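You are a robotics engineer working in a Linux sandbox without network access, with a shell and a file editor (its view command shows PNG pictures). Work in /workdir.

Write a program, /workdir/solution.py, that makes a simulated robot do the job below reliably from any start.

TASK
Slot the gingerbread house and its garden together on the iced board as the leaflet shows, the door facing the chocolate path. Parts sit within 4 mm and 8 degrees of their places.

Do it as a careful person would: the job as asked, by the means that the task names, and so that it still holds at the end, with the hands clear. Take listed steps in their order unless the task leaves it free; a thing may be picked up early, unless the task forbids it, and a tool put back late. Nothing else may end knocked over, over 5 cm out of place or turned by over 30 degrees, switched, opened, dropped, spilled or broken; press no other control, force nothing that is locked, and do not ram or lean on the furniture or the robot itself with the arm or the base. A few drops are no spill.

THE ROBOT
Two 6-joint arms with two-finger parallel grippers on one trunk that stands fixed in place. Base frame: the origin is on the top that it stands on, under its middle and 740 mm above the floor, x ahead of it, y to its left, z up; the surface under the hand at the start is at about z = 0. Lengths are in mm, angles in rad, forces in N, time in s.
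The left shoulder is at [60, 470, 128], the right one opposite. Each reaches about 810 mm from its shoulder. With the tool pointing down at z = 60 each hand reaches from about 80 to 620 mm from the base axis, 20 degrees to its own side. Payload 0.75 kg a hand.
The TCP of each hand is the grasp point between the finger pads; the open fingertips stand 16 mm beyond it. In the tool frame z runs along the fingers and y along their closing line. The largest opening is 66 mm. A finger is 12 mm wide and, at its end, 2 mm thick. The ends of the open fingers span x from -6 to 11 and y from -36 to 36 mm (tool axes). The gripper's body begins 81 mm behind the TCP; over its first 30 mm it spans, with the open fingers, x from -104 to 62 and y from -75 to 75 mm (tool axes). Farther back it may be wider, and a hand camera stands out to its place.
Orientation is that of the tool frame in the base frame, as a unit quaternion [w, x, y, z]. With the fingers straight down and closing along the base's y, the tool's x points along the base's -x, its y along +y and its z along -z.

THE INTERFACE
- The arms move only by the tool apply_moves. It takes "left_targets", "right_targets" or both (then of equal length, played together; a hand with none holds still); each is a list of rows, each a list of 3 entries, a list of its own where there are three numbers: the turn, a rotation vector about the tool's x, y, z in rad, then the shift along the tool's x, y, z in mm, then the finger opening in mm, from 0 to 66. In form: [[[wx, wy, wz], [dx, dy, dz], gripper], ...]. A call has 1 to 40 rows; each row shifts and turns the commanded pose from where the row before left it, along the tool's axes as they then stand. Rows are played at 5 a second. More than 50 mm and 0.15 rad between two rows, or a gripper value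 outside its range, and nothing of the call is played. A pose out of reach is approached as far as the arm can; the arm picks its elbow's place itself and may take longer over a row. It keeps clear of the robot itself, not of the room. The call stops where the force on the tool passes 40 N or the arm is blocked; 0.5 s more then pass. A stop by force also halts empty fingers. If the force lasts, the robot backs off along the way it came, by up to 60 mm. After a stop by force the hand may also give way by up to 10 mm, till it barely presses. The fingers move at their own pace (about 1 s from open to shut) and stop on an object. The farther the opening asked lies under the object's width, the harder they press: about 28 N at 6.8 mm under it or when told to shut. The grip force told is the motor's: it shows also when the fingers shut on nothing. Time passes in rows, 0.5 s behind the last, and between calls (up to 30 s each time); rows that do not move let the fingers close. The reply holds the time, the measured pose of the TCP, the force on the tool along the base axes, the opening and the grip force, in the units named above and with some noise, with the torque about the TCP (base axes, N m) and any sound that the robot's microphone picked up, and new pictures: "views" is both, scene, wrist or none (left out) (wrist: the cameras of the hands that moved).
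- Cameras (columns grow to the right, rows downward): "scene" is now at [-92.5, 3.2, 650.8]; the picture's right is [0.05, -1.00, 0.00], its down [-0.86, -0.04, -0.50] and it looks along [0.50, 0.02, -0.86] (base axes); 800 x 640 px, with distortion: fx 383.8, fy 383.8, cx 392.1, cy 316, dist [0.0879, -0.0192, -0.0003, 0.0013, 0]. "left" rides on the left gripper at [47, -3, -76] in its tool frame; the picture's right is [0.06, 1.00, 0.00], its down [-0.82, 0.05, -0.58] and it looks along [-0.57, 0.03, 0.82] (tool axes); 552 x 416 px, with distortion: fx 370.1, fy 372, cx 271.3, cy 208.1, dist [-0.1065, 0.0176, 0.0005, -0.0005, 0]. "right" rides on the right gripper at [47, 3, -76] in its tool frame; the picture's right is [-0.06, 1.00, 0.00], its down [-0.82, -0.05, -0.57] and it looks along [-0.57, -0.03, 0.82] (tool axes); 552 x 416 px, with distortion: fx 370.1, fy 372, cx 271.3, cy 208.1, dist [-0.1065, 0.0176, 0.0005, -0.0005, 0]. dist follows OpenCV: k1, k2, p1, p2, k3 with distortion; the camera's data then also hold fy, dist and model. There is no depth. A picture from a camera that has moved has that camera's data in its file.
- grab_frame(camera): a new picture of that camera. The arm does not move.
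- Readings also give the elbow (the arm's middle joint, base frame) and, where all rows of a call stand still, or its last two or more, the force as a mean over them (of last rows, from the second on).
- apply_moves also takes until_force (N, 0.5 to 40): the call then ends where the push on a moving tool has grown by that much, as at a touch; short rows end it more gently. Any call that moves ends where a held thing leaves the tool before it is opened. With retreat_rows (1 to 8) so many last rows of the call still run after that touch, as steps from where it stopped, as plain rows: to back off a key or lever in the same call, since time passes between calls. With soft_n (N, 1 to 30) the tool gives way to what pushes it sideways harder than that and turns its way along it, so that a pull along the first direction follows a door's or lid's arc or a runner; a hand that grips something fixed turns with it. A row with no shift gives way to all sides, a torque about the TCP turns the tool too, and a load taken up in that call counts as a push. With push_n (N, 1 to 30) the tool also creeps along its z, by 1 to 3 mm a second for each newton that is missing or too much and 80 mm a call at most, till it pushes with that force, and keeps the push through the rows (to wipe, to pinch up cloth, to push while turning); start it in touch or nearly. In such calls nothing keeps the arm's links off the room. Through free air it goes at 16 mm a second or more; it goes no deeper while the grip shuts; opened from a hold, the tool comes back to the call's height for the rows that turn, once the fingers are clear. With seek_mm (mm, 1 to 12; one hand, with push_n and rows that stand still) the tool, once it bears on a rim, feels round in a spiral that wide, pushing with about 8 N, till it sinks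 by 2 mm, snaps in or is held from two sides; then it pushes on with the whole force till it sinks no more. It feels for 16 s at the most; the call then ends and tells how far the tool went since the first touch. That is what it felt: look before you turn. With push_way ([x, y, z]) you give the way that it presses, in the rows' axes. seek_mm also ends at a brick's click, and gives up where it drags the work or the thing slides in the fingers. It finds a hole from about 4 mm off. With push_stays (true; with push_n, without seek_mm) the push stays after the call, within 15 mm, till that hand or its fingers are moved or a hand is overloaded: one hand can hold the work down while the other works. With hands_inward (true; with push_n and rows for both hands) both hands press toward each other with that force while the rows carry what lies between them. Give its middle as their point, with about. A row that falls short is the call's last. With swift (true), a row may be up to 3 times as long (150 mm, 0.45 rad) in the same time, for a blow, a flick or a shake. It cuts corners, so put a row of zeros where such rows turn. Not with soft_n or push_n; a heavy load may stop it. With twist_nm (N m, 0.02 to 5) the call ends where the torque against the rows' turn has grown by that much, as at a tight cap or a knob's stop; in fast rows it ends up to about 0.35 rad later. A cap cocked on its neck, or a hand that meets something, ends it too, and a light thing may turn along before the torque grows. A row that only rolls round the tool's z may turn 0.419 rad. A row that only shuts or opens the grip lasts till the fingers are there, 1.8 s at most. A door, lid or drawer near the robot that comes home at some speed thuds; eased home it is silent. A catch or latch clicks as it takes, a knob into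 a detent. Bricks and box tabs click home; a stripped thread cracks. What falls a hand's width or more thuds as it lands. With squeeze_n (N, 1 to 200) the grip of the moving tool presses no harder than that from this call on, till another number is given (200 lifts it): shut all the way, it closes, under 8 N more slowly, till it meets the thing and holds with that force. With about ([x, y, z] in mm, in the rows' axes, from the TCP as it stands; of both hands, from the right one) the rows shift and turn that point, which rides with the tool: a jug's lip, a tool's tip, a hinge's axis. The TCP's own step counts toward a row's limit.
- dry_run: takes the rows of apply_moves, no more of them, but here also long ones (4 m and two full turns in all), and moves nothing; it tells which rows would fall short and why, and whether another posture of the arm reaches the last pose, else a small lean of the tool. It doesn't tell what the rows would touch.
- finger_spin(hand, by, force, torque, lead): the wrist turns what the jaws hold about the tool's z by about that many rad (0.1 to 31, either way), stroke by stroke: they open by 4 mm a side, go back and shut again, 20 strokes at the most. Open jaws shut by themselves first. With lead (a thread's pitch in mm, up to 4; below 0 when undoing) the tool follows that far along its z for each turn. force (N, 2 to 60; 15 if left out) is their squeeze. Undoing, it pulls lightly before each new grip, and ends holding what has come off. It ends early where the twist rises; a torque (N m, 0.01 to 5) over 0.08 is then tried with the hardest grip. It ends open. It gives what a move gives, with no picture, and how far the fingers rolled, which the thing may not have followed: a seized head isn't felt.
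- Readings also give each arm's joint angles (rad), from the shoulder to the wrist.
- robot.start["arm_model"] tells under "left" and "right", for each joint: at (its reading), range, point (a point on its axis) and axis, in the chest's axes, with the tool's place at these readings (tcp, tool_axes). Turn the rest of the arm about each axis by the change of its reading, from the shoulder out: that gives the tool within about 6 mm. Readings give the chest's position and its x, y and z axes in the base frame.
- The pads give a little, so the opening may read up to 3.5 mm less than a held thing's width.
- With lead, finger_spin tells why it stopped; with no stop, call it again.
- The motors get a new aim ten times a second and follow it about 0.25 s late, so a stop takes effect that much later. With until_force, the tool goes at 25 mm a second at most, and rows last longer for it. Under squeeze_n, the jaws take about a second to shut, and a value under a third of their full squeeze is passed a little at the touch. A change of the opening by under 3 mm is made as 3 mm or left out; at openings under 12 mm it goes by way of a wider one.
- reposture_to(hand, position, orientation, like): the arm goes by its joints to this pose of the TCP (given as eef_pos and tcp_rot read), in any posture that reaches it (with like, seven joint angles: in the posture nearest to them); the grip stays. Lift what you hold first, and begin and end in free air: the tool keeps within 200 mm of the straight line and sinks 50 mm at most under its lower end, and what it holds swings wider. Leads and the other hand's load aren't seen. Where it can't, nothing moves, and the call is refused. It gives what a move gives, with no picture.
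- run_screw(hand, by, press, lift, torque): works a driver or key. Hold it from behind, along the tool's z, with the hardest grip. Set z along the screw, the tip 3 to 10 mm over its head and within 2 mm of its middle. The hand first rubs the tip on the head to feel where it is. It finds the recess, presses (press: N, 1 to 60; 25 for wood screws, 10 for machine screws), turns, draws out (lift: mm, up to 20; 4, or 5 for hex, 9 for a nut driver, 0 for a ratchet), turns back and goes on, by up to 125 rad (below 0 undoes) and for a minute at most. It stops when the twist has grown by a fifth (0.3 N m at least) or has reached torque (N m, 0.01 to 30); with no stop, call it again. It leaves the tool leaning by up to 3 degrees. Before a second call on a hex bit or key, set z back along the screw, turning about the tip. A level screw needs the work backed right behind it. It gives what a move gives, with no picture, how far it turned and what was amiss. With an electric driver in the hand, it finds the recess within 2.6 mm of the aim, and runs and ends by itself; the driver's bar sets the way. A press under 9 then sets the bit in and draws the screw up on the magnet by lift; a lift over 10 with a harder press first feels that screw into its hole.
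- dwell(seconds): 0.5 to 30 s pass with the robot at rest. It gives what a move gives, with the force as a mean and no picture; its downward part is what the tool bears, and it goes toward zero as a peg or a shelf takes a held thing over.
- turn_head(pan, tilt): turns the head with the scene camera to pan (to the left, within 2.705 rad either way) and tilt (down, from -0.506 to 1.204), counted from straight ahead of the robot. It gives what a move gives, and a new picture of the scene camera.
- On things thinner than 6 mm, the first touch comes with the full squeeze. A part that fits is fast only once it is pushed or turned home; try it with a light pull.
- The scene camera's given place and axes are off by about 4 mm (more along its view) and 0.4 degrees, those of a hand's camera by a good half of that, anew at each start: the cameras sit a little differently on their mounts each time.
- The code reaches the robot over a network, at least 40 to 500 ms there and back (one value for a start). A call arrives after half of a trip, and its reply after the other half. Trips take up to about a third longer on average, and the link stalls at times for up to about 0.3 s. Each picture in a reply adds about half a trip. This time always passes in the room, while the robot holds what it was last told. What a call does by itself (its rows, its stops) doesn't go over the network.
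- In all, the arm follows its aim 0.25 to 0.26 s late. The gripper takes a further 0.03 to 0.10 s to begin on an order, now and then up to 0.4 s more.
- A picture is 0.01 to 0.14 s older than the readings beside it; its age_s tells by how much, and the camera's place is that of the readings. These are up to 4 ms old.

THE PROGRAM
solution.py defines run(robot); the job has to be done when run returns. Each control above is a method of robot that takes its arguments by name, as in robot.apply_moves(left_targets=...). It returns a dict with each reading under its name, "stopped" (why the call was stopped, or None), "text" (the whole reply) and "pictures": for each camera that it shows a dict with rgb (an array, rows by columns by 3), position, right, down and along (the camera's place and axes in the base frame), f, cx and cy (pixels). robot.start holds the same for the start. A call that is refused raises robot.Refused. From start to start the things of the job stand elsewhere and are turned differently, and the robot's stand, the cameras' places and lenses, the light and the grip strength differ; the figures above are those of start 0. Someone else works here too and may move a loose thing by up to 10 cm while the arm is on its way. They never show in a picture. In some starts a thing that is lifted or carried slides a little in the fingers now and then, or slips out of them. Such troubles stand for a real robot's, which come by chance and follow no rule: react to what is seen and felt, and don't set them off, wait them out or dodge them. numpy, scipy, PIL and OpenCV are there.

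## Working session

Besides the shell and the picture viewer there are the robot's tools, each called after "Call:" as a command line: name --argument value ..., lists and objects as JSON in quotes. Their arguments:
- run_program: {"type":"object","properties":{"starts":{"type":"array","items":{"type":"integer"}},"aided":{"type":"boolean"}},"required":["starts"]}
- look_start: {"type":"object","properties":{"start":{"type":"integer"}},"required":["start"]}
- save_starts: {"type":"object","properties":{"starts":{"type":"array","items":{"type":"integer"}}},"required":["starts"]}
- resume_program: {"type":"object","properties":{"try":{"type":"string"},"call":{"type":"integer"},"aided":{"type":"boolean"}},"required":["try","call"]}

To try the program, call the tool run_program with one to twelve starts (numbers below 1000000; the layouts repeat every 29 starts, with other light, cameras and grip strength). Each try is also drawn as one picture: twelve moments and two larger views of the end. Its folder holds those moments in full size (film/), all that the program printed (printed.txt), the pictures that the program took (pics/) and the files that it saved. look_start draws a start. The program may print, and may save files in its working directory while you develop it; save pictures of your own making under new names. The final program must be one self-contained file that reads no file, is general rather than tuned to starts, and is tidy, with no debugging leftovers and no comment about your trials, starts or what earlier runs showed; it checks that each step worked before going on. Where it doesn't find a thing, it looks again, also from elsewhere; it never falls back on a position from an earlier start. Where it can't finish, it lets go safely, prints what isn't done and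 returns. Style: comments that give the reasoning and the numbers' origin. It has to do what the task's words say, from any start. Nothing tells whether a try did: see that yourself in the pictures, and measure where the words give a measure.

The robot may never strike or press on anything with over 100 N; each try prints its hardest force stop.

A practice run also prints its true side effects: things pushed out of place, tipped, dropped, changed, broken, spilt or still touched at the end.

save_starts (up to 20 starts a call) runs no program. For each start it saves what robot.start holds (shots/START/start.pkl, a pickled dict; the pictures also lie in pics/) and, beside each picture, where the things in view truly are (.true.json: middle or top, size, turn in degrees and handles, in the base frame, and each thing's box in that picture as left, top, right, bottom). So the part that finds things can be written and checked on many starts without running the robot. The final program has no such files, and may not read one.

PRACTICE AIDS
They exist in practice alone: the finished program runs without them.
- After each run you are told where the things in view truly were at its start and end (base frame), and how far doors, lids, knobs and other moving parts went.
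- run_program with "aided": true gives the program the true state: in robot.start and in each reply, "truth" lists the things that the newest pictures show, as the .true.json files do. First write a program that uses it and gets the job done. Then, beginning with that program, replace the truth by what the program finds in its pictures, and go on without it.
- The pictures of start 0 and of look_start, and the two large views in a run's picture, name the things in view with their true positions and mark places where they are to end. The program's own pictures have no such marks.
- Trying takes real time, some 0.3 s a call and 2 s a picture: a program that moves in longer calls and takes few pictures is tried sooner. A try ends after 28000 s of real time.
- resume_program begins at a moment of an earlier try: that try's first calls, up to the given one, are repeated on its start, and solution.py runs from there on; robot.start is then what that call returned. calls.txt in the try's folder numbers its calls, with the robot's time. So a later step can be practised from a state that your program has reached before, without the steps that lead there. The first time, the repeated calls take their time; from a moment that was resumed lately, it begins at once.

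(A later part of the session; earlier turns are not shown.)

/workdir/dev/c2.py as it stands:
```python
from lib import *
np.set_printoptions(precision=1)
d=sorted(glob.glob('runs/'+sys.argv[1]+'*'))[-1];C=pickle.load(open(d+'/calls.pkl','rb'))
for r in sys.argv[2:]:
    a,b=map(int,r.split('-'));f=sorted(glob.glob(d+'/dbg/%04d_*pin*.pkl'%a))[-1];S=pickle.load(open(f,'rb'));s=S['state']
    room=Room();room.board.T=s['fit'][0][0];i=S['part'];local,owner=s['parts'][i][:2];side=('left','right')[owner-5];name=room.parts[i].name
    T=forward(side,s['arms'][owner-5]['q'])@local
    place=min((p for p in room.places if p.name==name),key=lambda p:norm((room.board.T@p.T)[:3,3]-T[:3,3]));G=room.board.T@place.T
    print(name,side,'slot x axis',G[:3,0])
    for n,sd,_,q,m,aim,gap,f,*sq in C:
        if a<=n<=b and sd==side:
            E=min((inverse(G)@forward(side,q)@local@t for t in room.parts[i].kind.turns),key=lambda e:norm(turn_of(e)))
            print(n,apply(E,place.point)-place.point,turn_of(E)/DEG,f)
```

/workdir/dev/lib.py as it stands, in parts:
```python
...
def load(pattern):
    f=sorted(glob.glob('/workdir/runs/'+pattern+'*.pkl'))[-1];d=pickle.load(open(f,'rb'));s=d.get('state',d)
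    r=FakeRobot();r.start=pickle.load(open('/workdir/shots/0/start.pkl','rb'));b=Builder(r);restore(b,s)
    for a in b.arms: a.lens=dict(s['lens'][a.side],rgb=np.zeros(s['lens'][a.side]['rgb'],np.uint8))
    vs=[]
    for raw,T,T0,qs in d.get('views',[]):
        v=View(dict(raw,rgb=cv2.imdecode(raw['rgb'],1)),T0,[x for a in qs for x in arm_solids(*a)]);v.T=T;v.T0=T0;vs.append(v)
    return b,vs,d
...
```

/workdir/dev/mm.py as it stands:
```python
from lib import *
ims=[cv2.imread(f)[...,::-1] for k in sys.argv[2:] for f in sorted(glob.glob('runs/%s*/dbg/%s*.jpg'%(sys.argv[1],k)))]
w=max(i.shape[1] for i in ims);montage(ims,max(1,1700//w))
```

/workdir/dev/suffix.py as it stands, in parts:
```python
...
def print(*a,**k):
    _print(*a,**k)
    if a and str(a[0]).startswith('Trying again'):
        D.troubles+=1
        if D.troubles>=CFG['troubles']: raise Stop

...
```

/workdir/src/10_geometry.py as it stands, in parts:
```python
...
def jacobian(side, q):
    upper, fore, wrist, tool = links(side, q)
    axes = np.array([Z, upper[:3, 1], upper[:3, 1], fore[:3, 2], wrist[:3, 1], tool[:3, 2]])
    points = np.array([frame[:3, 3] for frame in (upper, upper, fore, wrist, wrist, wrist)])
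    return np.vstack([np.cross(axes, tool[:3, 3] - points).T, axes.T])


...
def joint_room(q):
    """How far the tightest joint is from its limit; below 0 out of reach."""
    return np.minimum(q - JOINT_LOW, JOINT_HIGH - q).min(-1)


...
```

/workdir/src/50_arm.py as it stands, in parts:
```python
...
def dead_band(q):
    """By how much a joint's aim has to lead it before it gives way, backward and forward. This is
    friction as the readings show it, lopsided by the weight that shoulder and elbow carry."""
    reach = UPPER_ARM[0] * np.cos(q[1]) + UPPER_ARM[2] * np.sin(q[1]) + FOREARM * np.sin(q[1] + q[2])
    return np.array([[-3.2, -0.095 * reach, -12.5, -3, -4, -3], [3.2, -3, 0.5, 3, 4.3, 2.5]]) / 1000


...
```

```bash
cd /workdir && grep -v '^$' runs/058_start3/printed.txt | awk '$1>=1271 && $1<=1500' | cut -c1-230 | head -70; ./py dev/c2.py 058_start3 1311-1330; ls runs/058_start3/dbg | grep jpg | awk -F_ '$1>=1271 && $1<=1500' | tr '\n' ' '
```

```text
1271 1888 1103s  overview
1271 1888 1103s  route fence left 1.5 [ 0.  0. 33.] w8 z[-0.  0. -1.] b36  1s
1271 1888 1110s  route fence right 9.0 [ 0.  0. 33.] w8 z[ 0.1 -0.  -1. ] b36 ('via', True, array([125., -60.,   0.])) 6s
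1271 1888 1110s  TAKE left fence [ 0.  0. 33.] w8 z[-0.  0. -1.] b36
1277 1910 1116s   pin fence True 0.97/35 moved [-0.8  1.4 -0.4] [-0.1 -0.2  0.1] est-true [ 2.4  0.4 -1.7] tilt 1/0 yaw 150/150
1294 1926 1121s   shut left from 10.0/0 to 7.4/10
1301 1931 1124s  INSERT left fence [  98. -100.   14.]
1311 1959 1140s    pin fence True  moved [-2.4  2.2 -1.2] [-0.9 -0.   0. ] est-true [ 2.6 -1.5 -0.7] tilt 1/1 yaw 83/-97
1311 1959 1140s   measured 0.90/37 0.80/114 0.81/103 board 0.20/4 0.97/63 0.97/77 off goal [ 3.6 -1.4 31. ] [-0.6  0.2 -0.4] miss 31.2 0.8 cams 1.4 0.9 1.2
1311 1959 1140s   corner first 8.0
1324 1970 1149s     !! left stopped in row 1 (left hand): the held thing left the tool; the commanded pose is now the measured one ['heard: crash'] [0.9, -0.8, 0.9]
1331 1976 1151s  RECOVER
1332 1977 1151s   LOSE fence
1335 1980 1152s   open left from 0.0/0 to 15.2/0
1348 2000 1160s   fitting board True [350.4  30.4] 82.5 0.71/1666
1348 2000 1161s   fitting leaflet True [ 526.9 -270.3] -88.0 0.52/639
1348 2000 1161s   fitting rack True [393.2 390. ] -92.2 0.82/200
1348 2000 1161s   fitting tray True [ 364.  -256.4] -87.0 0.53/352
1349 2001 1162s   fitting board True [350.4  30.4] 82.5 0.71/1666
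1349 2001 1162s   fitting leaflet True [ 526.8 -270.4] -87.9 0.52/639
1349 2001 1162s   fitting rack True [393.2 390. ] -92.2 0.81/200
1349 2001 1162s   fitting tray True [ 363.5 -257.5] -85.8 0.54/352
1349 2001 1163s   overview
1349 2001 1163s   identify at [344.1 394.4  15. ]
1356 2018 1169s    find fence 0.00 [464.7 119.3  70.3] est-true [ 53.7 369.3  37.3] tilt 8/0 yaw 83/-87 0s
1356 2018 1169s   identify at [293.6 395.4  15. ]
1360 2029 1173s    find fence 0.00 [464.7 119.3  70.3] est-true [ 53.7 369.3  37.3] tilt 8/0 yaw 83/-87 0s
1360 2029 1173s   identify at [394.6 399.1  15. ]
1364 2040 1177s    find fence 0.00 [464.7 119.3  70.3] est-true [ 53.7 369.3  37.3] tilt 8/0 yaw 83/-87 0s
1364 2040 1177s   identify at [444.1 361.   15. ]
1368 2051 1182s    find fence 0.00 [464.7 119.3  70.3] est-true [ 53.7 369.3  37.3] tilt 8/0 yaw 83/-87 0s
1368 2051 1182s   identify at [ 364.2 -254.5   15. ]
1373 2068 1188s    find fence 0.00 [464.7 119.3  70.3] est-true [ 53.7 369.3  37.3] tilt 8/0 yaw 83/-87 0s
1382 2088 1197s   identify at [448.9 127.8  15. ]
1386 2098 1203s    find fence 0.28 [452.8 129.5  52.4] est-true [ 41.8 379.5  19.4] tilt 3/0 yaw 75/-87 1s
1386 2098 1203s   identify at [436.2 103.9  15. ]
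1390 2118 1211s    find fence 0.33 [445.9 121.6  52.1] est-true [ 34.9 371.6  19.1] tilt 8/0 yaw -108/-87 2s
1390 2118 1212s   identify at [464.9 168.   15. ]
1395 2136 1219s    find fence 0.35 [447.1 117.3  53.4] est-true [ 36.1 367.3  20.4] tilt 5/0 yaw 76/-87 1s
1397 2140 1222s    find fence 0.26 [449.3 120.9  55.9] est-true [ 38.3 370.9  22.9] tilt 8/0 yaw 74/-87 2s
1399 2146 1225s   identify at [ 283.5 -168.1   15. ]
1404 2158 1229s    find fence 0.00 [449.3 120.9  55.9] est-true [ 38.3 370.9  22.9] tilt 8/0 yaw 74/-87 0s
1407 2165 1237s  route fence right 8.9 [ 0.  0. 33.] w8 z[ 0.1 -0.  -1. ] b36 ('via', True, array([150., -60.,   0.])) 5s
1407 2165 1237s  TAKE right fence [ 0.  0. 33.] w8 z[ 0.1 -0.  -1. ] b36
1412 2180 1242s   pin fence True 0.94/30 moved [-1.4  0.7 -0. ] [-0.4 -0.1 -1.6] est-true [ 0.9 -3.1 -0. ] tilt 0/0 yaw -87/-87
1450 2223 1256s   shut right from 10.0/0 to 7.4/11
1458 2230 1259s  INSERT right fence [-115.9  186.8    0. ]
1463 2253 1272s    pin fence True  moved [ 1.7  0.5 -2. ] [ 0.7  0.7 -0.4] est-true [ 3.8 -0.6 -3. ] tilt 1/1 yaw -120/60
1463 2253 1272s   measured 0.88/45 0.90/130 board 0.75/4 0.00/0 off goal [ 0.3  1.3 20. ] [ 0.7  0.6 -0.4] miss 20.0 1.0 cams 0.4 1.0
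1476 2267 1282s    pin fence True  moved [-0.7  0.1 -0.8] [-0.1  0.2  0.2] est-true [ 3.8  0.3 -2.6] tilt 0/0 yaw -119/61
1476 2267 1282s   measured 0.89/45 0.86/110 board 0.00/0 0.00/0 off goal [-2.2  0.4  0.2] [-0.2 -0.3  0.6] miss 2.3 0.7 cams 0.7 0.5
1479 2271 1283s   open right from 7.4/12 to 25.2/0
1489 2279 1287s    pin fence True  moved [-0.2 -0.1 -2.8] [ 0.4 -0.4 -0.1] est-true [ 3.6  0.4 -2.6] tilt 1/0 yaw -120/61
1489 2279 1287s   measured 0.98/44 0.91/168 board 0.96/16 0.00/0 off goal [-2.4  0.6 -2.3] [ 0.2 -0.8  0.6] miss 3.4 1.0 cams 0.7 0.2
1490 2280 1288s  overview
1490 2280 1288s  route fence left 1.6 [ 0.  0. 33.] w8 z[ 0.2 -0.  -1. ] b36  1s
1490 2280 1288s  TAKE left fence [ 0.  0. 33.] w8 z[ 0.2 -0.  -1. ] b36
1496 2300 1295s   pin fence True 0.97/42 moved [ 0.3 -0.5  0.1] [-0.4 -0.3  0. ] est-true [ 3.9  0.1 -2.2] tilt 1/0 yaw -119/61
fence left slot x axis [0.1 1.  0. ]
1312 [-1.4 -1.3 23.9] [-0.8  8.1  0.5] [14.4, -11.5, 0.5]
1313 [-0.7 -0.8 23.2] [-0.7  8.   0.4] [-1.6, 2.0, -1.7]
1314 [-1.9  0.5 24.1] [-0.7  8.   0.4] [13.0, -10.3, -1.4]
1315 [-0.5  1.1 18.5] [-0.8  8.   0.6] [1.9, -2.4, 3.5]
1316 [-0.3  1.  13.4] [-0.8  8.   0.7] [3.2, -3.0, 4.6]
1317 [-0.5  0.7 11.1] [-0.9  8.   0.8] [3.0, -1.9, 2.9]
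1318 [0.  0.9 7.7] [-0.9  8.   0.8] [5.4, -4.4, 4.7]
1319 [ 1.   0.2 10.5] [-1.2  8.2  1. ] [14.1, -10.7, 0.1]
1320 [ 1.7  0.2 11. ] [-1.2  8.2  1. ] [13.4, -9.8, -0.7]
1321 [2.2 0.3 9.9] [-1.   8.2  1.2] [1.2, -1.9, 4.1]
1322 [2.1 0.5 9.4] [-1.   8.2  1.1] [11.2, -9.0, 3.0]
1323 [1.9 1.1 8.3] [-0.9  8.4  1. ] [8.4, -7.9, -4.3]
1324 [ 4.1 -0.1  9.8] [-0.9  8.5  1.2] [0.9, -0.8, 0.9]
1325 [4.6 0.1 9.7] [-0.9  8.3  1.2] [0.7, -0.4, -0.5]
1326 [ 5.5  2.1 15.8] [-0.8  8.3  1.1] [-1.8, 1.6, -5.5]
1327 [ 4.4  0.3 18.7] [-0.9  8.3  1. ] [-10.8, 10.2, -1.6]
1328 [ 4.5  0.8 22. ] [-0.6  8.2  1. ] [-1.0, 1.1, -6.1]
1329 [ 4.3 -0.3 25.6] [-0.7  8.3  0.9] [-2.2, 1.4, -5.9]
1330 [ 4.6  0.4 27.3] [-0.5  8.2  1.1] [-1.0, 0.7, -6.6]
1277_085_pin_fence.jpg 1311_086_pin_fence.jpg 1395_087_find_fence.jpg 1412_088_pin_fence.jpg 1463_089_pin_fence.jpg 1476_090_pin_fence.jpg 1489_091_pin_fence.jpg 1496_092_pin_fence.jpg 
```

```bash
cd /workdir && ls runs/058_start3 | grep -v state_ ; ls runs/058_start3/film; sed -n 1318,1326p runs/058_start3/calls.txt; ./py dev/mm.py 058_start3 1311 1277
```

```text
calls.pkl
calls.txt
dbg
film
film.png
pics
printed.txt
solution.py
00_0s.png
01_194s.png
02_784s.png
03_1230s.png
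04_1700s.png
05_2001s.png
06_2664s.png
07_3108s.png
08_3476s.png
09_3486s.png
10_3934s.png
11_4216s.png
1318 1965.2 s apply_moves
1319 1965.9 s apply_moves
1320 1966.7 s apply_moves
1321 1967.5 s apply_moves
1322 1968.2 s apply_moves
1323 1969.0 s apply_moves
1324 1970.1 s apply_moves
1325 1970.9 s reposture_to
1326 1971.6 s apply_moves
```

View /workdir/tmp/m.png

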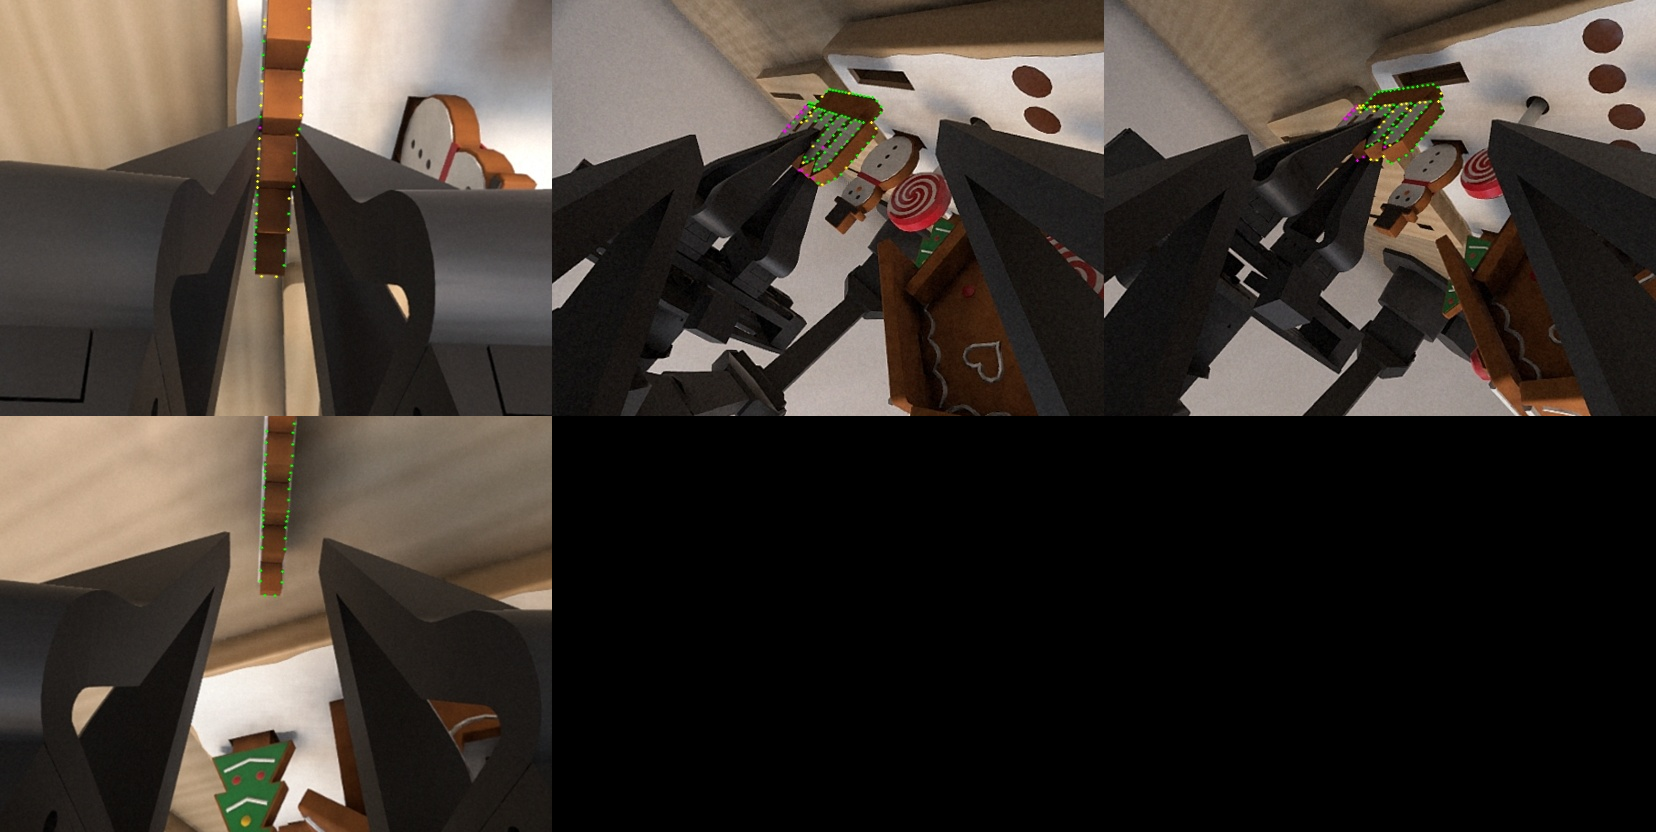

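```bash
cd /workdir && grep -v '^$' runs/058_start3/printed.txt | awk '$1>=1496 && $1<=1900' | grep -v "pin fence\|fitting\|identify\|find fence" | cut -c1-200 | head -50
```

```text
1525 2329 1305s   shut left from 10.4/0 to 7.4/9
1533 2335 1308s  INSERT left fence [  98. -100.   14.]
1540 2356 1319s   measured 0.94/28 0.68/115 board 0.84/48 0.66/63 off goal [ 2.6 -1.9 28.2] [-0.2 -1.3 -1. ] miss 28.3 1.7 cams 0.5 1.5
1540 2356 1319s   corner first -8.0
1553 2368 1328s    slide left 13 in 11, short 3.6, aside 2.1 f [-6.9, 5.6, 4.1]
1554 2369 1330s   measured 0.58/43 board 0.82/60 off goal [-1.  -0.1 11.9] [-0.   1.2  0.5] miss 11.9 1.3 cams 0.3
1561 2375 1334s   measured 0.72/44 board 0.74/56 off goal [-0.6 -1.1 25.4] [-1.6  0.5  0.4] miss 25.4 1.7 cams 0.3
1561 2375 1334s   corner first -8.0
1574 2386 1342s    slide left 16 in 9, short 4.6, aside 1.4 f [9.7, -9.9, 0.3]
1575 2387 1343s   measured 0.65/44 board 0.83/29 off goal [ 0.1 -2.1 14.1] [ 5.9 -1.7 -0.7] miss 14.4 6.2 cams 0.5
1582 2392 1347s   measured 0.78/47 board 0.85/35 off goal [-0.  -4.9 23.2] [-0.5 -0.9 -0.7] miss 23.7 1.2 cams 0.6
1582 2392 1347s   corner first -8.0
1590 2400 1352s    slide left 12 in 6, short 2.5, aside 1.3 f [15.5, -16.6, 0.7]
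1593 2402 1355s    slide left 3 in 3, short 2.0, aside 3.1 f [-13.1, 16.8, 4.7]
1606 2413 1365s    slide left 9 in 3, short 11.5, aside 2.4 f [-12.8, 5.9, 1.4]
1607 2414 1366s   measured 0.70/28 board 0.89/31 off goal [-3.4 -3.3 10.2] [-6.2  3.1  0.9] miss 11.2 7.0 cams 0.3
1616 2421 1372s   measured 0.85/44 board 0.85/41 off goal [ 0.1 -2.2 35. ] [-20.8   1.2   0.4] miss 35.1 20.8 cams 0.3
1616 2421 1372s   corner first -8.0
1617 2424 1373s     !! rezero refused
1632 2436 1389s    slide left 7 in 3, short 15.2, aside 4.9 f [0.4, -5.8, 11.0]
1649 2450 1406s    slide left 6 in 3, short 6.4, aside 0.9 f [14.5, -17.2, 4.7]
1650 2451 1408s   measured 0.89/39 board 0.81/25 off goal [ 1.3 -2.2 10.2] [-1.9  0.4  1.3] miss 10.5 2.4 cams 0.4
1659 2458 1413s   measured 0.86/43 board 0.77/27 off goal [ 1.9 -1.2 25.4] [-2.9  1.3  1.7] miss 25.5 3.6 cams 0.2
1659 2458 1413s   corner first -8.0
1682 2478 1438s    slide left 6 in 8, short 4.0, aside 3.8 f [-6.0, 12.0, 7.8]
1709 2499 1462s   measured 0.76/33 board 0.76/23 off goal [0.1 2.2 8.8] [-1.2  0.6 -0.5] miss 9.2 1.4 cams 0.4
1715 2504 1465s   measured 0.78/46 board 0.74/25 off goal [ 0.4  1.6 24.6] [-2.1  0.3 -0. ] miss 24.7 2.1 cams 0.6
1715 2504 1465s   corner first -8.0
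1722 2510 1471s    slide left 12 in 5, short 3.9, aside 0.9 f [10.5, -9.1, 7.0]
1723 2511 1473s   measured 0.80/46 board 0.75/19 off goal [ 0.5 -1.3 14.4] [ 6.9 -0.8 -2.3] miss 14.5 7.3 cams 0.6
1726 2514 1476s   measured 0.78/46 board 0.85/24 off goal [-0.1 -2.8 23.6] [ 5.4 -1.  -1.9] miss 23.8 5.8 cams 0.4
1729 2517 1478s   slide left 6 in 3, short 5.9, aside 0.7 f [-0.8, 2.3, -3.1]
1729 2517 1478s  RECOVER
1733 2529 1487s   in hand True [-0.1 -0.1  1.5] [-0.4  0.   0.1]
1734 2531 1489s   overview sno 0.40/74
1771 2649 1575s  route fence left 8.8 [ 0.  0. 33.] w8 z[ 0.2 -0.  -1. ] b36 ('via', True, array([150., 150.,   0.])) 4s
1771 2649 1575s  INSERT left fence [ 93.1 214.    0. ]
1773 2660 1582s   measured 0.74/47 board 0.00/0 off goal [-2.3  2.  21.9] [ 0.3  0.8 -0.2] miss 22.1 0.9 cams 0.1
1782 2668 1587s   measured 0.94/36 board 0.00/0 off goal [ 0.7 -0.9  0.1] [-1.1  0.1 -0.7] miss 1.1 1.3 cams 0.1
1785 2671 1588s   open left from 7.8/10 to 17.8/0
1798 2682 1593s   measured 0.95/39 0.00/0 board 0.00/0 0.88/150 off goal [-0.3 -2.4  0.1] [-1.5 -0.4 -1. ] miss 2.4 1.9 cams 0.1 0.7
1799 2683 1594s  overview
1799 2683 1595s  route fence left 1.5 [ 0.  0. 33.] w8 z[-0.2  0.  -1. ] b36  0s
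1799 2683 1595s  TAKE left fence [ 0.  0. 33.] w8 z[-0.2  0.  -1. ] b36
1828 2714 1606s   shut left from 10.4/0 to 7.4/8
1835 2719 1608s  INSERT left fence [  98. -100.   14.]
1838 2733 1617s   measured 0.94/29 board 0.99/45 off goal [-1.4  1.4 26.4] [-0.3  0.4  0.1] miss 26.5 0.5 cams 0.2
1838 2733 1617s   corner first -8.0
1865 2755 1638s    slide left 8 in 5, short 4.5, aside 1.3 f [4.2, -3.8, 10.6]
1866 2756 1640s   measured 0.89/28 board 0.77/34 off goal [-0.5 -3.5 12. ] [-7.9  1.   0.7] miss 12.5 8.0 cams 0.5
```

```bash
cd /workdir && cat src/70_team.py
```

```text
# --------------------------------------------------------------------------- looking and learning

PARK = {side: solve_joints(side, pose(np.diag([-1., 1, -1]), (300, y, 290))) for side, y in (("left", 390), ("right", -390))}
# Where the hands look for a part that the head does not see: behind and beside the board and the stands.
LOOKOUTS = np.array([(450, -200, 0), (300, -160, 0), (400, -380, 0), (470, 30, 0), (380, 220, 0), (430, 400, 0)])
# What calibration has to find for each arm, with its likely size: the joints' offsets
# (rad; the wrist's make up the task's 2 to 6 degrees) and the camera's seat (mm, rad).
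ARM_ERRORS = np.array([0.02, 0.015, 0.015, 0.045, 0.045, 0.045, 2, 2, 2, 0.004, 0.004, 0.004])
BOARD_ERRORS = np.array([6, 6, 0.01, 1e-4, 1e-4, 0.03])


def camera_at(arm, motors, errors):
    return forward(arm.side, motors + errors[..., :6]) @ arm.mount @ twist(errors[..., 6:])


def drift(T, point):
    """The shift of point and the turn that the motion T makes."""
    return np.concatenate([apply(T, point) - point, turn_of(T)], -1)


def slab(height):
    return [(Solid((TABLE[0] + 100, TABLE[2], 0), (TABLE[1], TABLE[3], height)), np.eye(4))]


class Team:
    """Both arms and the cameras, and what they have learnt about the room."""

    def __init__(self, robot):
        self.robot, self.room, self.random, self.arms = robot, Room(), np.random.default_rng(0), []
        self.arms += [Arm(robot, side, self.arms) for side in SHOULDER]
        self.unseen = []                    # stands in for things that are not found yet
        self.scene_seat, self.shoved = np.eye(4), set()

    def other(self, arm):
        return self.arms[arm is self.arms[0]]

    def obstacles(self, arm, *without):
        return solids_of(self.room.things(arm.load, *without)) + self.other(arm).solids() + self.unseen

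    def go(self, arm, q, opening=None, insist=True):
        """Travels to these joint angles; the fingers are at the narrower of the two openings meanwhile.
        Where it has to insist, a third of the usual margin will do."""
        opening = arm.opening if opening is None else opening
        arm.set_opening(min(opening, arm.opening))
        if q is not PARK[arm.side]:
            self.make_way(arm, np.linspace(arm.q, q, 12))
        solids = self.obstacles(arm)
        for share in (1, 0.6, 0.33) if insist else (1,):
            path = plan_path(arm.side, arm.q, q, lambda at: arm.clearance(at, solids), share * arm.margin, self.random)
            if path is not None:
                arm.travel(path)
                return arm.set_opening(opening)
        raise NoWay(f"the {arm.side} arm finds no clear way")

    def park(self, arm):
        if norm((arm.q - PARK[arm.side]) * LEVER) > 40 and not arm.load:
            self.go(arm, PARK[arm.side])

    def make_way(self, arm, q):
        """Parks the other arm if it is idle and near to any of these joint angles of this one."""
        other = self.other(arm)
        if (arm.clearance(q, other.solids()) < np.minimum(arm.clearance(q, []), 35)).any():
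            self.park(other)

    def view(self, picture, T):
        return View(picture, T, [solid for arm in self.arms for solid in arm.solids()])

    def look(self, arm):
        picture = arm.rest(1, views="wrist")["pictures"][arm.side]
        return self.view(picture, arm.T @ arm.camera)

    def overview(self, pan=0.0, tilt=1.0):
        picture = self.arms[0].call(self.robot.turn_head, pan=pan, tilt=tilt)["pictures"]["scene"]
        return self.view(picture, camera_pose(picture) @ self.scene_seat)

    def prospects(self, arm, subject, landmarks, distances, lowest, keep_clear=()):
        """The arm's viewpoints on the subject, and what each would tell."""
        options = viewpoints(arm, subject.middle(), self.obstacles(arm) + list(keep_clear), distances, lowest)
        others, body = self.room.things(), self.other(arm).solids()
        cameras = (Camera(arm.lens, T @ arm.camera, hand_solids(T, 66) + body) for T in forward(arm.side, options))
        return options, np.reshape([information(camera, subject, landmarks, others) for camera in cameras], (-1, 6, 6))

    def tour(self, arm, options, gains, known, regret):
        """Visits one viewpoint after another, always the one that leaves the least regret, and yields its picture.
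        known is the information at hand, and gains what each viewpoint adds to it."""
        while len(options):
            best = np.argmin(regret(known + gains) + norm((options - arm.q) * LEVER) / 3000)
            try:
                self.go(arm, options[best], arm.opening if arm.load else 66, insist=False)
                known = known + gains[best]
                yield self.look(arm)
            except NoWay:
                pass
            options, gains = np.delete(options, best, 0), np.delete(gains, best, 0)

    def observe(self, arm, subject, count, landmarks=(), views=(), keep_clear=(), distances=(150, 210), lowest=12):
        """Adds count close pictures of the subject to views; a turn weighs as much as the shift it makes 60 mm away."""
        options, gains = self.prospects(arm, subject, list(landmarks), distances, lowest, keep_clear)
        known = np.diag(np.repeat([4, 0.1], 3) ** -2) + sum(
            information(view, subject, list(landmarks), self.room.things()) for view in views)

        def regret(H):
            return np.sqrt(np.diagonal(np.linalg.inv(H), 0, 1, 2) @ np.repeat([1, 60 ** 2], 3))

        return list(views) + list(itertools.islice(self.tour(arm, options, gains, known, regret), count))

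    def calibrate(self):
        """Each hand photographs the board in six postures, chosen to tell its errors apart. The board's
        place and both arms' errors are then those with which all these pictures agree."""
        board, sightings = self.room.board, []
        middle, first_guess = board.middle(), board.T
        for arm in self.arms:
            options, gains = self.prospects(arm, board, [], (200, 330), 28)
            moved = camera_at(arm, options[:, None], np.diag(ARM_ERRORS)) @ inverse(camera_at(arm, options, np.zeros(12)))[:, None]
            slopes = drift(moved.reshape(-1, 4, 4), middle).reshape(-1, 12, 6)
            gains = 8 * slopes @ gains @ np.swapaxes(slopes, 1, 2)
            tour = self.tour(arm, options, gains, np.eye(12), lambda H: -np.linalg.slogdet(H)[1] / 3)
            for view in itertools.islice(tour, 11):
                seen = Thing("board", board.shape, board.T)
                astray = twist(self.random.normal(size=(20000, 6)) * np.repeat([10, 3 * DEG], 3))
                if hunt([view], seen, [], view.T @ astray @ inverse(view.T) @ board.T, 4, 2, np.inf, 4) > 0.5:
                    weight = np.linalg.cholesky(8 * information(view, seen, [], []))
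                    sightings.append((arm, arm.motors, inverse(view.T) @ seen.T, weight))
                    self.adjust(sightings, first_guess)
                if sum(sighting[0] is arm for sighting in sightings) == 6:
                    break
            else:
                raise Trouble(f"the {arm.side} hand's camera does not find the board")
            self.park(arm)
        for arm in self.arms:
            arm.margin = 14.0

    def adjust(self, sightings, first_guess):
        board, middle = self.room.board, self.room.board.middle()

        def unpack(x):
            errors = x * np.r_[ARM_ERRORS, ARM_ERRORS, BOARD_ERRORS]
            return dict(zip(self.arms, (errors[:12], errors[12:24]))), first_guess @ twist(errors[24:])

        def residuals(x):
            errors, T = unpack(x)
            return np.concatenate([x] + [drift(camera_at(arm, motors, errors[arm]) @ seen @ inverse(T), middle) @ weight
                                         for arm, motors, seen, weight in sightings])

        errors, board.T = unpack(least_squares(residuals, np.zeros(30), loss="soft_l1", f_scale=2).x)
        for arm in self.arms:
            arm.offset, arm.camera = errors[arm][:6], arm.mount @ twist(errors[arm][6:])

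    def register(self, view, shifts=1.5, turns=0.4):
        """Corrects the camera's pose by the board in its picture."""
        board = self.room.board
        seen, others = Thing("board", board.shape, board.T), self.room.things(board)
        if len(view.visible_marks(seen, others)) > 25:
            if locate([view], seen, others, Doubt(seen, view.T, shifts, turns)) < 0.35:
                raise Trouble("the board is not where it was")
            view.T = board.T @ inverse(seen.T) @ view.T

    def pinpoint(self, views, part, frame, shifts, turns):
        """Corrects the part's pose by the pictures; if they suit it poorly, it is sought farther off."""
        others, before, results = self.room.things(), part.T, []
        for widen in (1, 2.5):
            part.T = before
            doubt = Doubt(part, frame, np.multiply(shifts, widen), np.multiply(turns, widen))
            results.append((locate(views, part, others, doubt) - 0.02 * widen, part.T))
            if results[0][0] > 0.6:
                break
        support, T = max(results, key=lambda result: result[0])
        part.T = T if support > FOUND else before
        return support > FOUND

    def begin(self):
        """Nothing but the leaflet is over 130 mm high, so the arms can get out of the picture once that is found."""
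        for arm in self.arms:
            arm.rezero()
        picture = self.robot.start["pictures"]["scene"]
        self.room.find_fitting(self.view(picture, camera_pose(picture)), self.room.leaflet)
        self.unseen = slab(130)
        self.find_fittings()
        self.unseen = slab(90)
        self.calibrate()
        view = self.overview()
        told = view.T
        self.register(view, 4, 0.4)
        self.scene_seat = inverse(told) @ view.T

    def find_fittings(self):
        room = self.room
        for arm in self.arms:
            self.park(arm)
        for pan, tilt in ((0, 1.0), (0.4, 0.9), (-0.4, 0.9), (0, 0.7)):
            view = self.overview(pan, tilt)
            if all([room.find_fitting(view, thing) for thing in (room.board, room.leaflet, room.rack, room.tray)]):
                return view
        raise Trouble("the board, the leaflet, the rack or the tray is not to be seen")

    def nearest_arm(self, point):
        """The arm to look at point with; the other one gets out of the picture."""
        arm = min(self.arms, key=lambda arm: norm(SHOULDER[arm.side] - point) + 400 * bool(arm.load))
        self.park(self.other(arm))
        return arm

    def misplaced(self, view):
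        """The resting parts that this overview should show and does not."""
        things = self.room.things()
        sights = [(part, *view.support(part, things)) for part in self.room.parts if part.known and not part.holder()]
        return [part for part, support, count in sights if count > 20 and support < 0.2]

    def survey(self):
        """Checks everything in an overview, and goes close to each patch that could be a missing part."""
        room, self.unseen = self.room, []
        views = [self.find_fittings()]
        for part in self.misplaced(views[0]):
            room.lose(part)
        self.unseen, visited = slab(90), [np.zeros(3)]
        if room.tray in room.rough:
            # From afar a fence fits about as well one picket (14.4 mm) to the side.
            tray = room.tray.T
            close = self.observe(self.nearest_arm(tray[:3, 3]), Part("fence", tray), 2, distances=(200, 260), lowest=28)
            spots = apply(tray, grid(np.arange(-20, 21, 2), np.arange(-8, 9, 2), [0]))
            if close and room.seek_fitting(close, room.tray, spots, turn_of(tray)[2] / DEG + np.arange(-3, 4)):
                room.rough.remove(room.tray)
        lookouts = list(LOOKOUTS)
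        while not all(part.known for part in room.parts) and len(visited) < 12:
            spots = np.vstack([room.suspects(view) for view in views])
            spots = spots[norm(spots[:, None] - visited).min(1) > 25]
            if len(spots):
                visited.append(spots[0])
                views += self.identify(spots[0])
            elif lookouts:
                spot = lookouts.pop(0)
                views += self.observe(self.nearest_arm(spot), Part("roof panel", shift(spot)), 1, distances=(260, 330), lowest=60)
            else:
                break
        self.unseen = []

    def identify(self, spot):
        """Finds out which of the missing parts lies near spot, and returns the pictures taken for it."""
        room, arm = self.room, self.nearest_arm(spot)

        def look_at(subject, count, views=()):
            views = self.observe(arm, subject, count, views=views, distances=(200, 240), lowest=28 if views else 44)
            for view in views[-count:]:
                fit([view], room.things(), room.things(), [camera_doubt(view)])
            return views

        views = look_at(Part("chimney", shift(spot - 15 * Z)), 2)
        missing = {part.name: part for part in room.parts if not part.known}.values()
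        if views:
            score, part = max(((room.find_part(views, part, spot, 50), part) for part in missing), key=lambda s: s[0])
            if 0.35 < score < 0.7:
                views = look_at(part, 1, views)
                score = room.find_part(views, part, apply(part.T, part.kind.spot), 25)
            if score > 0.5:
                room.note(part)
        return views
```

```bash
cd /workdir && cat src/10_geometry.py | sed -n 60,160p; cat > tmp/a.py <<'E'
from lib import *
C=pickle.load(open('runs/058_start3/calls.pkl','rb'))
for n,sd,_,q,m,aim,gap,f,sq in C:
    if 1312<=n<=1324 or n in(1545,1550,1590): 
        J=jacobian(sd,q);print(n,q,joint_room(q).round(2),np.linalg.svd(J[:3,:3])[1].round(),(1000*(aim-m)).round(1),f)
print(1000*dead_band(q))
E
./py tmp/a.py
```

```text
def inverse(T):
    R = np.swapaxes(T[..., :3, :3], -1, -2)
    return pose(R, -(R @ T[..., :3, 3:])[..., 0])


def apply(T, points):
    moved = np.atleast_2d(points) @ np.swapaxes(T[..., :3, :3], -1, -2) + T[..., None, :3, 3]
    return moved if np.ndim(points) > 1 else moved[..., 0, :]


def norm(v):
    return np.linalg.norm(v, axis=-1)


def unit(v):
    return v / (norm(v)[..., None] + 1e-12)


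def turn_of(T):
    return Rotation.from_matrix(T[..., :3, :3]).as_rotvec()


def axes_from(z, x):
    """The orientation with its z along z and its x toward x."""
    z = unit(np.asarray(z, float))
    y = unit(np.cross(z, x))
    return np.stack(np.broadcast_arrays(np.cross(y, z), y, z), -1)


def grid(*ranges):
    return np.stack(np.meshgrid(*ranges, indexing="ij"), -1).reshape(-1, len(ranges)).astype(float)


# --------------------------------------------------------------------------- kinematics
# The figures are those of robot.start["arm_model"]. Joint angles are kept in the right
# arm's sense for both arms: waist, shoulder, elbow, forearm roll, wrist pitch, wrist roll.

SHOULDER = {"left": np.array([60., 470, 128]), "right": np.array([60., -470, 128])}
JOINT_SIGN = {"left": np.array([-1, 1, 1, -1, 1, -1]), "right": np.ones(6)}
UPPER_ARM, FOREARM, HAND = np.array([59.55, 0, 300]), 300., 200.
# Well inside the joints' ranges, and away from a straight elbow (0.2)
# and a straight wrist (0), where the robot's own solver would differ.
JOINT_LOW = np.array([-1.9, -0.8, 0.36, -2.85, 0.3, -2.9])
JOINT_HIGH = np.array([1.9, 1.1, 2.75, 2.85, 2.14, 2.9])


def links(side, q):
    """The frames of the upper arm, the forearm, the wrist and the tool, each with z along the link."""
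    q = np.moveaxis(q, -1, 0)
    upper = pose(rot(Z, q[0]) @ rot(Y, q[1]), SHOULDER[side])
    fore = upper @ pose(rot(Y, q[2]) @ rot(Z, q[3]), UPPER_ARM)
    wrist = fore @ pose(rot(Y, q[4]), FOREARM * Z)
    return upper, fore, wrist, wrist @ pose(rot(Z, q[5]), HAND * Z)


def forward(side, q):
    return links(side, q)[3]


def jacobian(side, q):
    upper, fore, wrist, tool = links(side, q)
    axes = np.array([Z, upper[:3, 1], upper[:3, 1], fore[:3, 2], wrist[:3, 1], tool[:3, 2]])
    points = np.array([frame[:3, 3] for frame in (upper, upper, fore, wrist, wrist, wrist)])
    return np.vstack([np.cross(axes, tool[:3, 3] - points).T, axes.T])


def solve_joints(side, T):
    """The elbow-up joint angles for a tool pose; for one that is too far the elbow comes out straight."""
    d = T[..., :3, 3] - HAND * T[..., :3, 2] - SHOULDER[side]
    upper, crook = norm(UPPER_ARM), np.arctan2(UPPER_ARM[0], UPPER_ARM[2])
    bend = np.arccos(np.clip((norm(d) ** 2 - upper ** 2 - FOREARM ** 2) / (2 * upper * FOREARM), -1, 1))
    waist, elbow = np.arctan2(d[..., 1], d[..., 0]), bend + crook
    shoulder = (np.arctan2(norm(d[..., :2]), d[..., 2]) - crook
                - np.arctan2(FOREARM * np.sin(bend), upper + FOREARM * np.cos(bend)))
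    M = rot(Y, -shoulder - elbow) @ rot(Z, -waist) @ T[..., :3, :3]
    return np.stack([waist, shoulder, elbow, np.arctan2(M[..., 1, 2], M[..., 0, 2]),
                     np.arccos(np.clip(M[..., 2, 2], -1, 1)), np.arctan2(M[..., 2, 1], -M[..., 2, 0])], -1)


def joint_room(q):
    """How far the tightest joint is from its limit; below 0 out of reach."""
    return np.minimum(q - JOINT_LOW, JOINT_HIGH - q).min(-1)


def read_tool(reply, side):
    w, x, y, z = reply[side + "_tcp_rot"]
    return pose(Rotation.from_quat([x, y, z, w]).as_matrix(), reply[side + "_eef_pos"])


def read_joints(reply, side):
    """The motors' angles. Each reading is rounded, so angles and tool pose are blended by their steps."""
    q = np.delete(reply[side + "_joint angles"], 2) * JOINT_SIGN[side]
    told, T = read_tool(reply, side), forward(side, q)
    weight = 1 / np.repeat([0.06, 0.0006, 0.0008], [3, 3, 6])
    gap = np.r_[told[:3, 3] - T[:3, 3], turn_of(told @ inverse(T)), np.zeros(6)]
    rows = np.vstack([jacobian(side, q), np.eye(6)])
    return q + np.linalg.lstsq(rows * weight[:, None], gap * weight, rcond=None)[0]


1312 [-0.67  0.63  1.12 -0.12  1.32 -2.09] 0.47 [641. 534. 189.] [ -44.1   43.  -146.   107.9  146.3  -60.7] [14.4, -11.5, 0.5]
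1313 [-0.67  0.63  1.13 -0.11  1.32 -2.09] 0.47 [641. 534. 189.] [  3.6 -55.4  11.9  -7.1  -9.6   5.2] [-1.6, 2.0, -1.7]
1314 [-0.67  0.63  1.13 -0.11  1.32 -2.09] 0.47 [640. 533. 189.] [  3.2 -23.5 -10.   -1.2  -0.8   0.8] [13.0, -10.3, -1.4]
1315 [-0.67  0.63  1.15 -0.11  1.3  -2.09] 0.47 [641. 532. 190.] [ -2.8 -48.  -17.9   0.5  21.3   2. ] [1.9, -2.4, 3.5]
1316 [-0.67  0.63  1.16 -0.12  1.28 -2.09] 0.47 [643. 532. 191.] [  3.3  -3.3 -17.1   0.7  18.7  -0.4] [3.2, -3.0, 4.6]
1317 [-0.67  0.63  1.17 -0.11  1.27 -2.1 ] 0.47 [644. 532. 191.] [ 0.6 -3.6 -7.7 -0.6  8.1  1.1] [3.0, -1.9, 2.9]
1318 [-0.67  0.64  1.17 -0.11  1.26 -2.09] 0.46 [644. 532. 192.] [  0.4  -2.9 -12.4  -0.9  11.8  -0.8] [5.4, -4.4, 4.7]
1319 [-0.67  0.63  1.18 -0.12  1.26 -2.09] 0.47 [644. 531. 192.] [ -2.6   7.8 -14.9   1.2  10.1  -1.9] [14.1, -10.7, 0.1]
1320 [-0.67  0.62  1.18 -0.12  1.26 -2.09] 0.48 [644. 531. 193.] [  3.  -45.   -5.9   1.1   4.2  -0.3] [13.4, -9.8, -0.7]
1321 [-0.67  0.63  1.18 -0.12  1.26 -2.1 ] 0.47 [644. 531. 193.] [  3.9 -49.6   1.    1.6  -0.4   1. ] [1.2, -1.9, 4.1]
1322 [-0.67  0.63  1.18 -0.12  1.26 -2.09] 0.47 [644. 531. 193.] [ 4.9 -2.   1.1  1.7  0.7 -0.3] [11.2, -9.0, 3.0]
1323 [-0.67  0.63  1.19 -0.12  1.26 -2.09] 0.47 [644. 530. 193.] [  5.2 -24.6  -3.6   3.2   5.9  -5.7] [8.4, -7.9, -4.3]
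1324 [-0.66  0.62  1.19 -0.12  1.26 -2.09] 0.48 [643. 530. 193.] [  0.2 -45.7  -1.    4.8   1.7  -6.3] [0.9, -0.8, 0.9]
1545 [-0.72  0.71  0.99 -0.04  1.43  0.98] 0.39 [642. 542. 178.] [-6.4 -1.4 -6.7 -4.3 -1.6 -2.1] [8.0, -5.2, 3.1]
1550 [-0.71  0.72  1.   -0.04  1.41  0.98] 0.38 [644. 542. 179.] [-2.2  1.7 -8.2 -6.6  1.3 -0.8] [0.6, 4.4, 7.2]
1590 [-0.83  0.9   0.71  0.23  1.7   0.9 ] 0.2 [622. 542. 148.] [ -6.7 -46.8  -7.8   1.2   5.4  -0.8] [15.5, -16.6, 0.7]
[[ -3.2  -54.89 -12.5   -3.    -4.    -3.  ]
 [  3.2   -3.     0.5    3.     4.3    2.5 ]]
```

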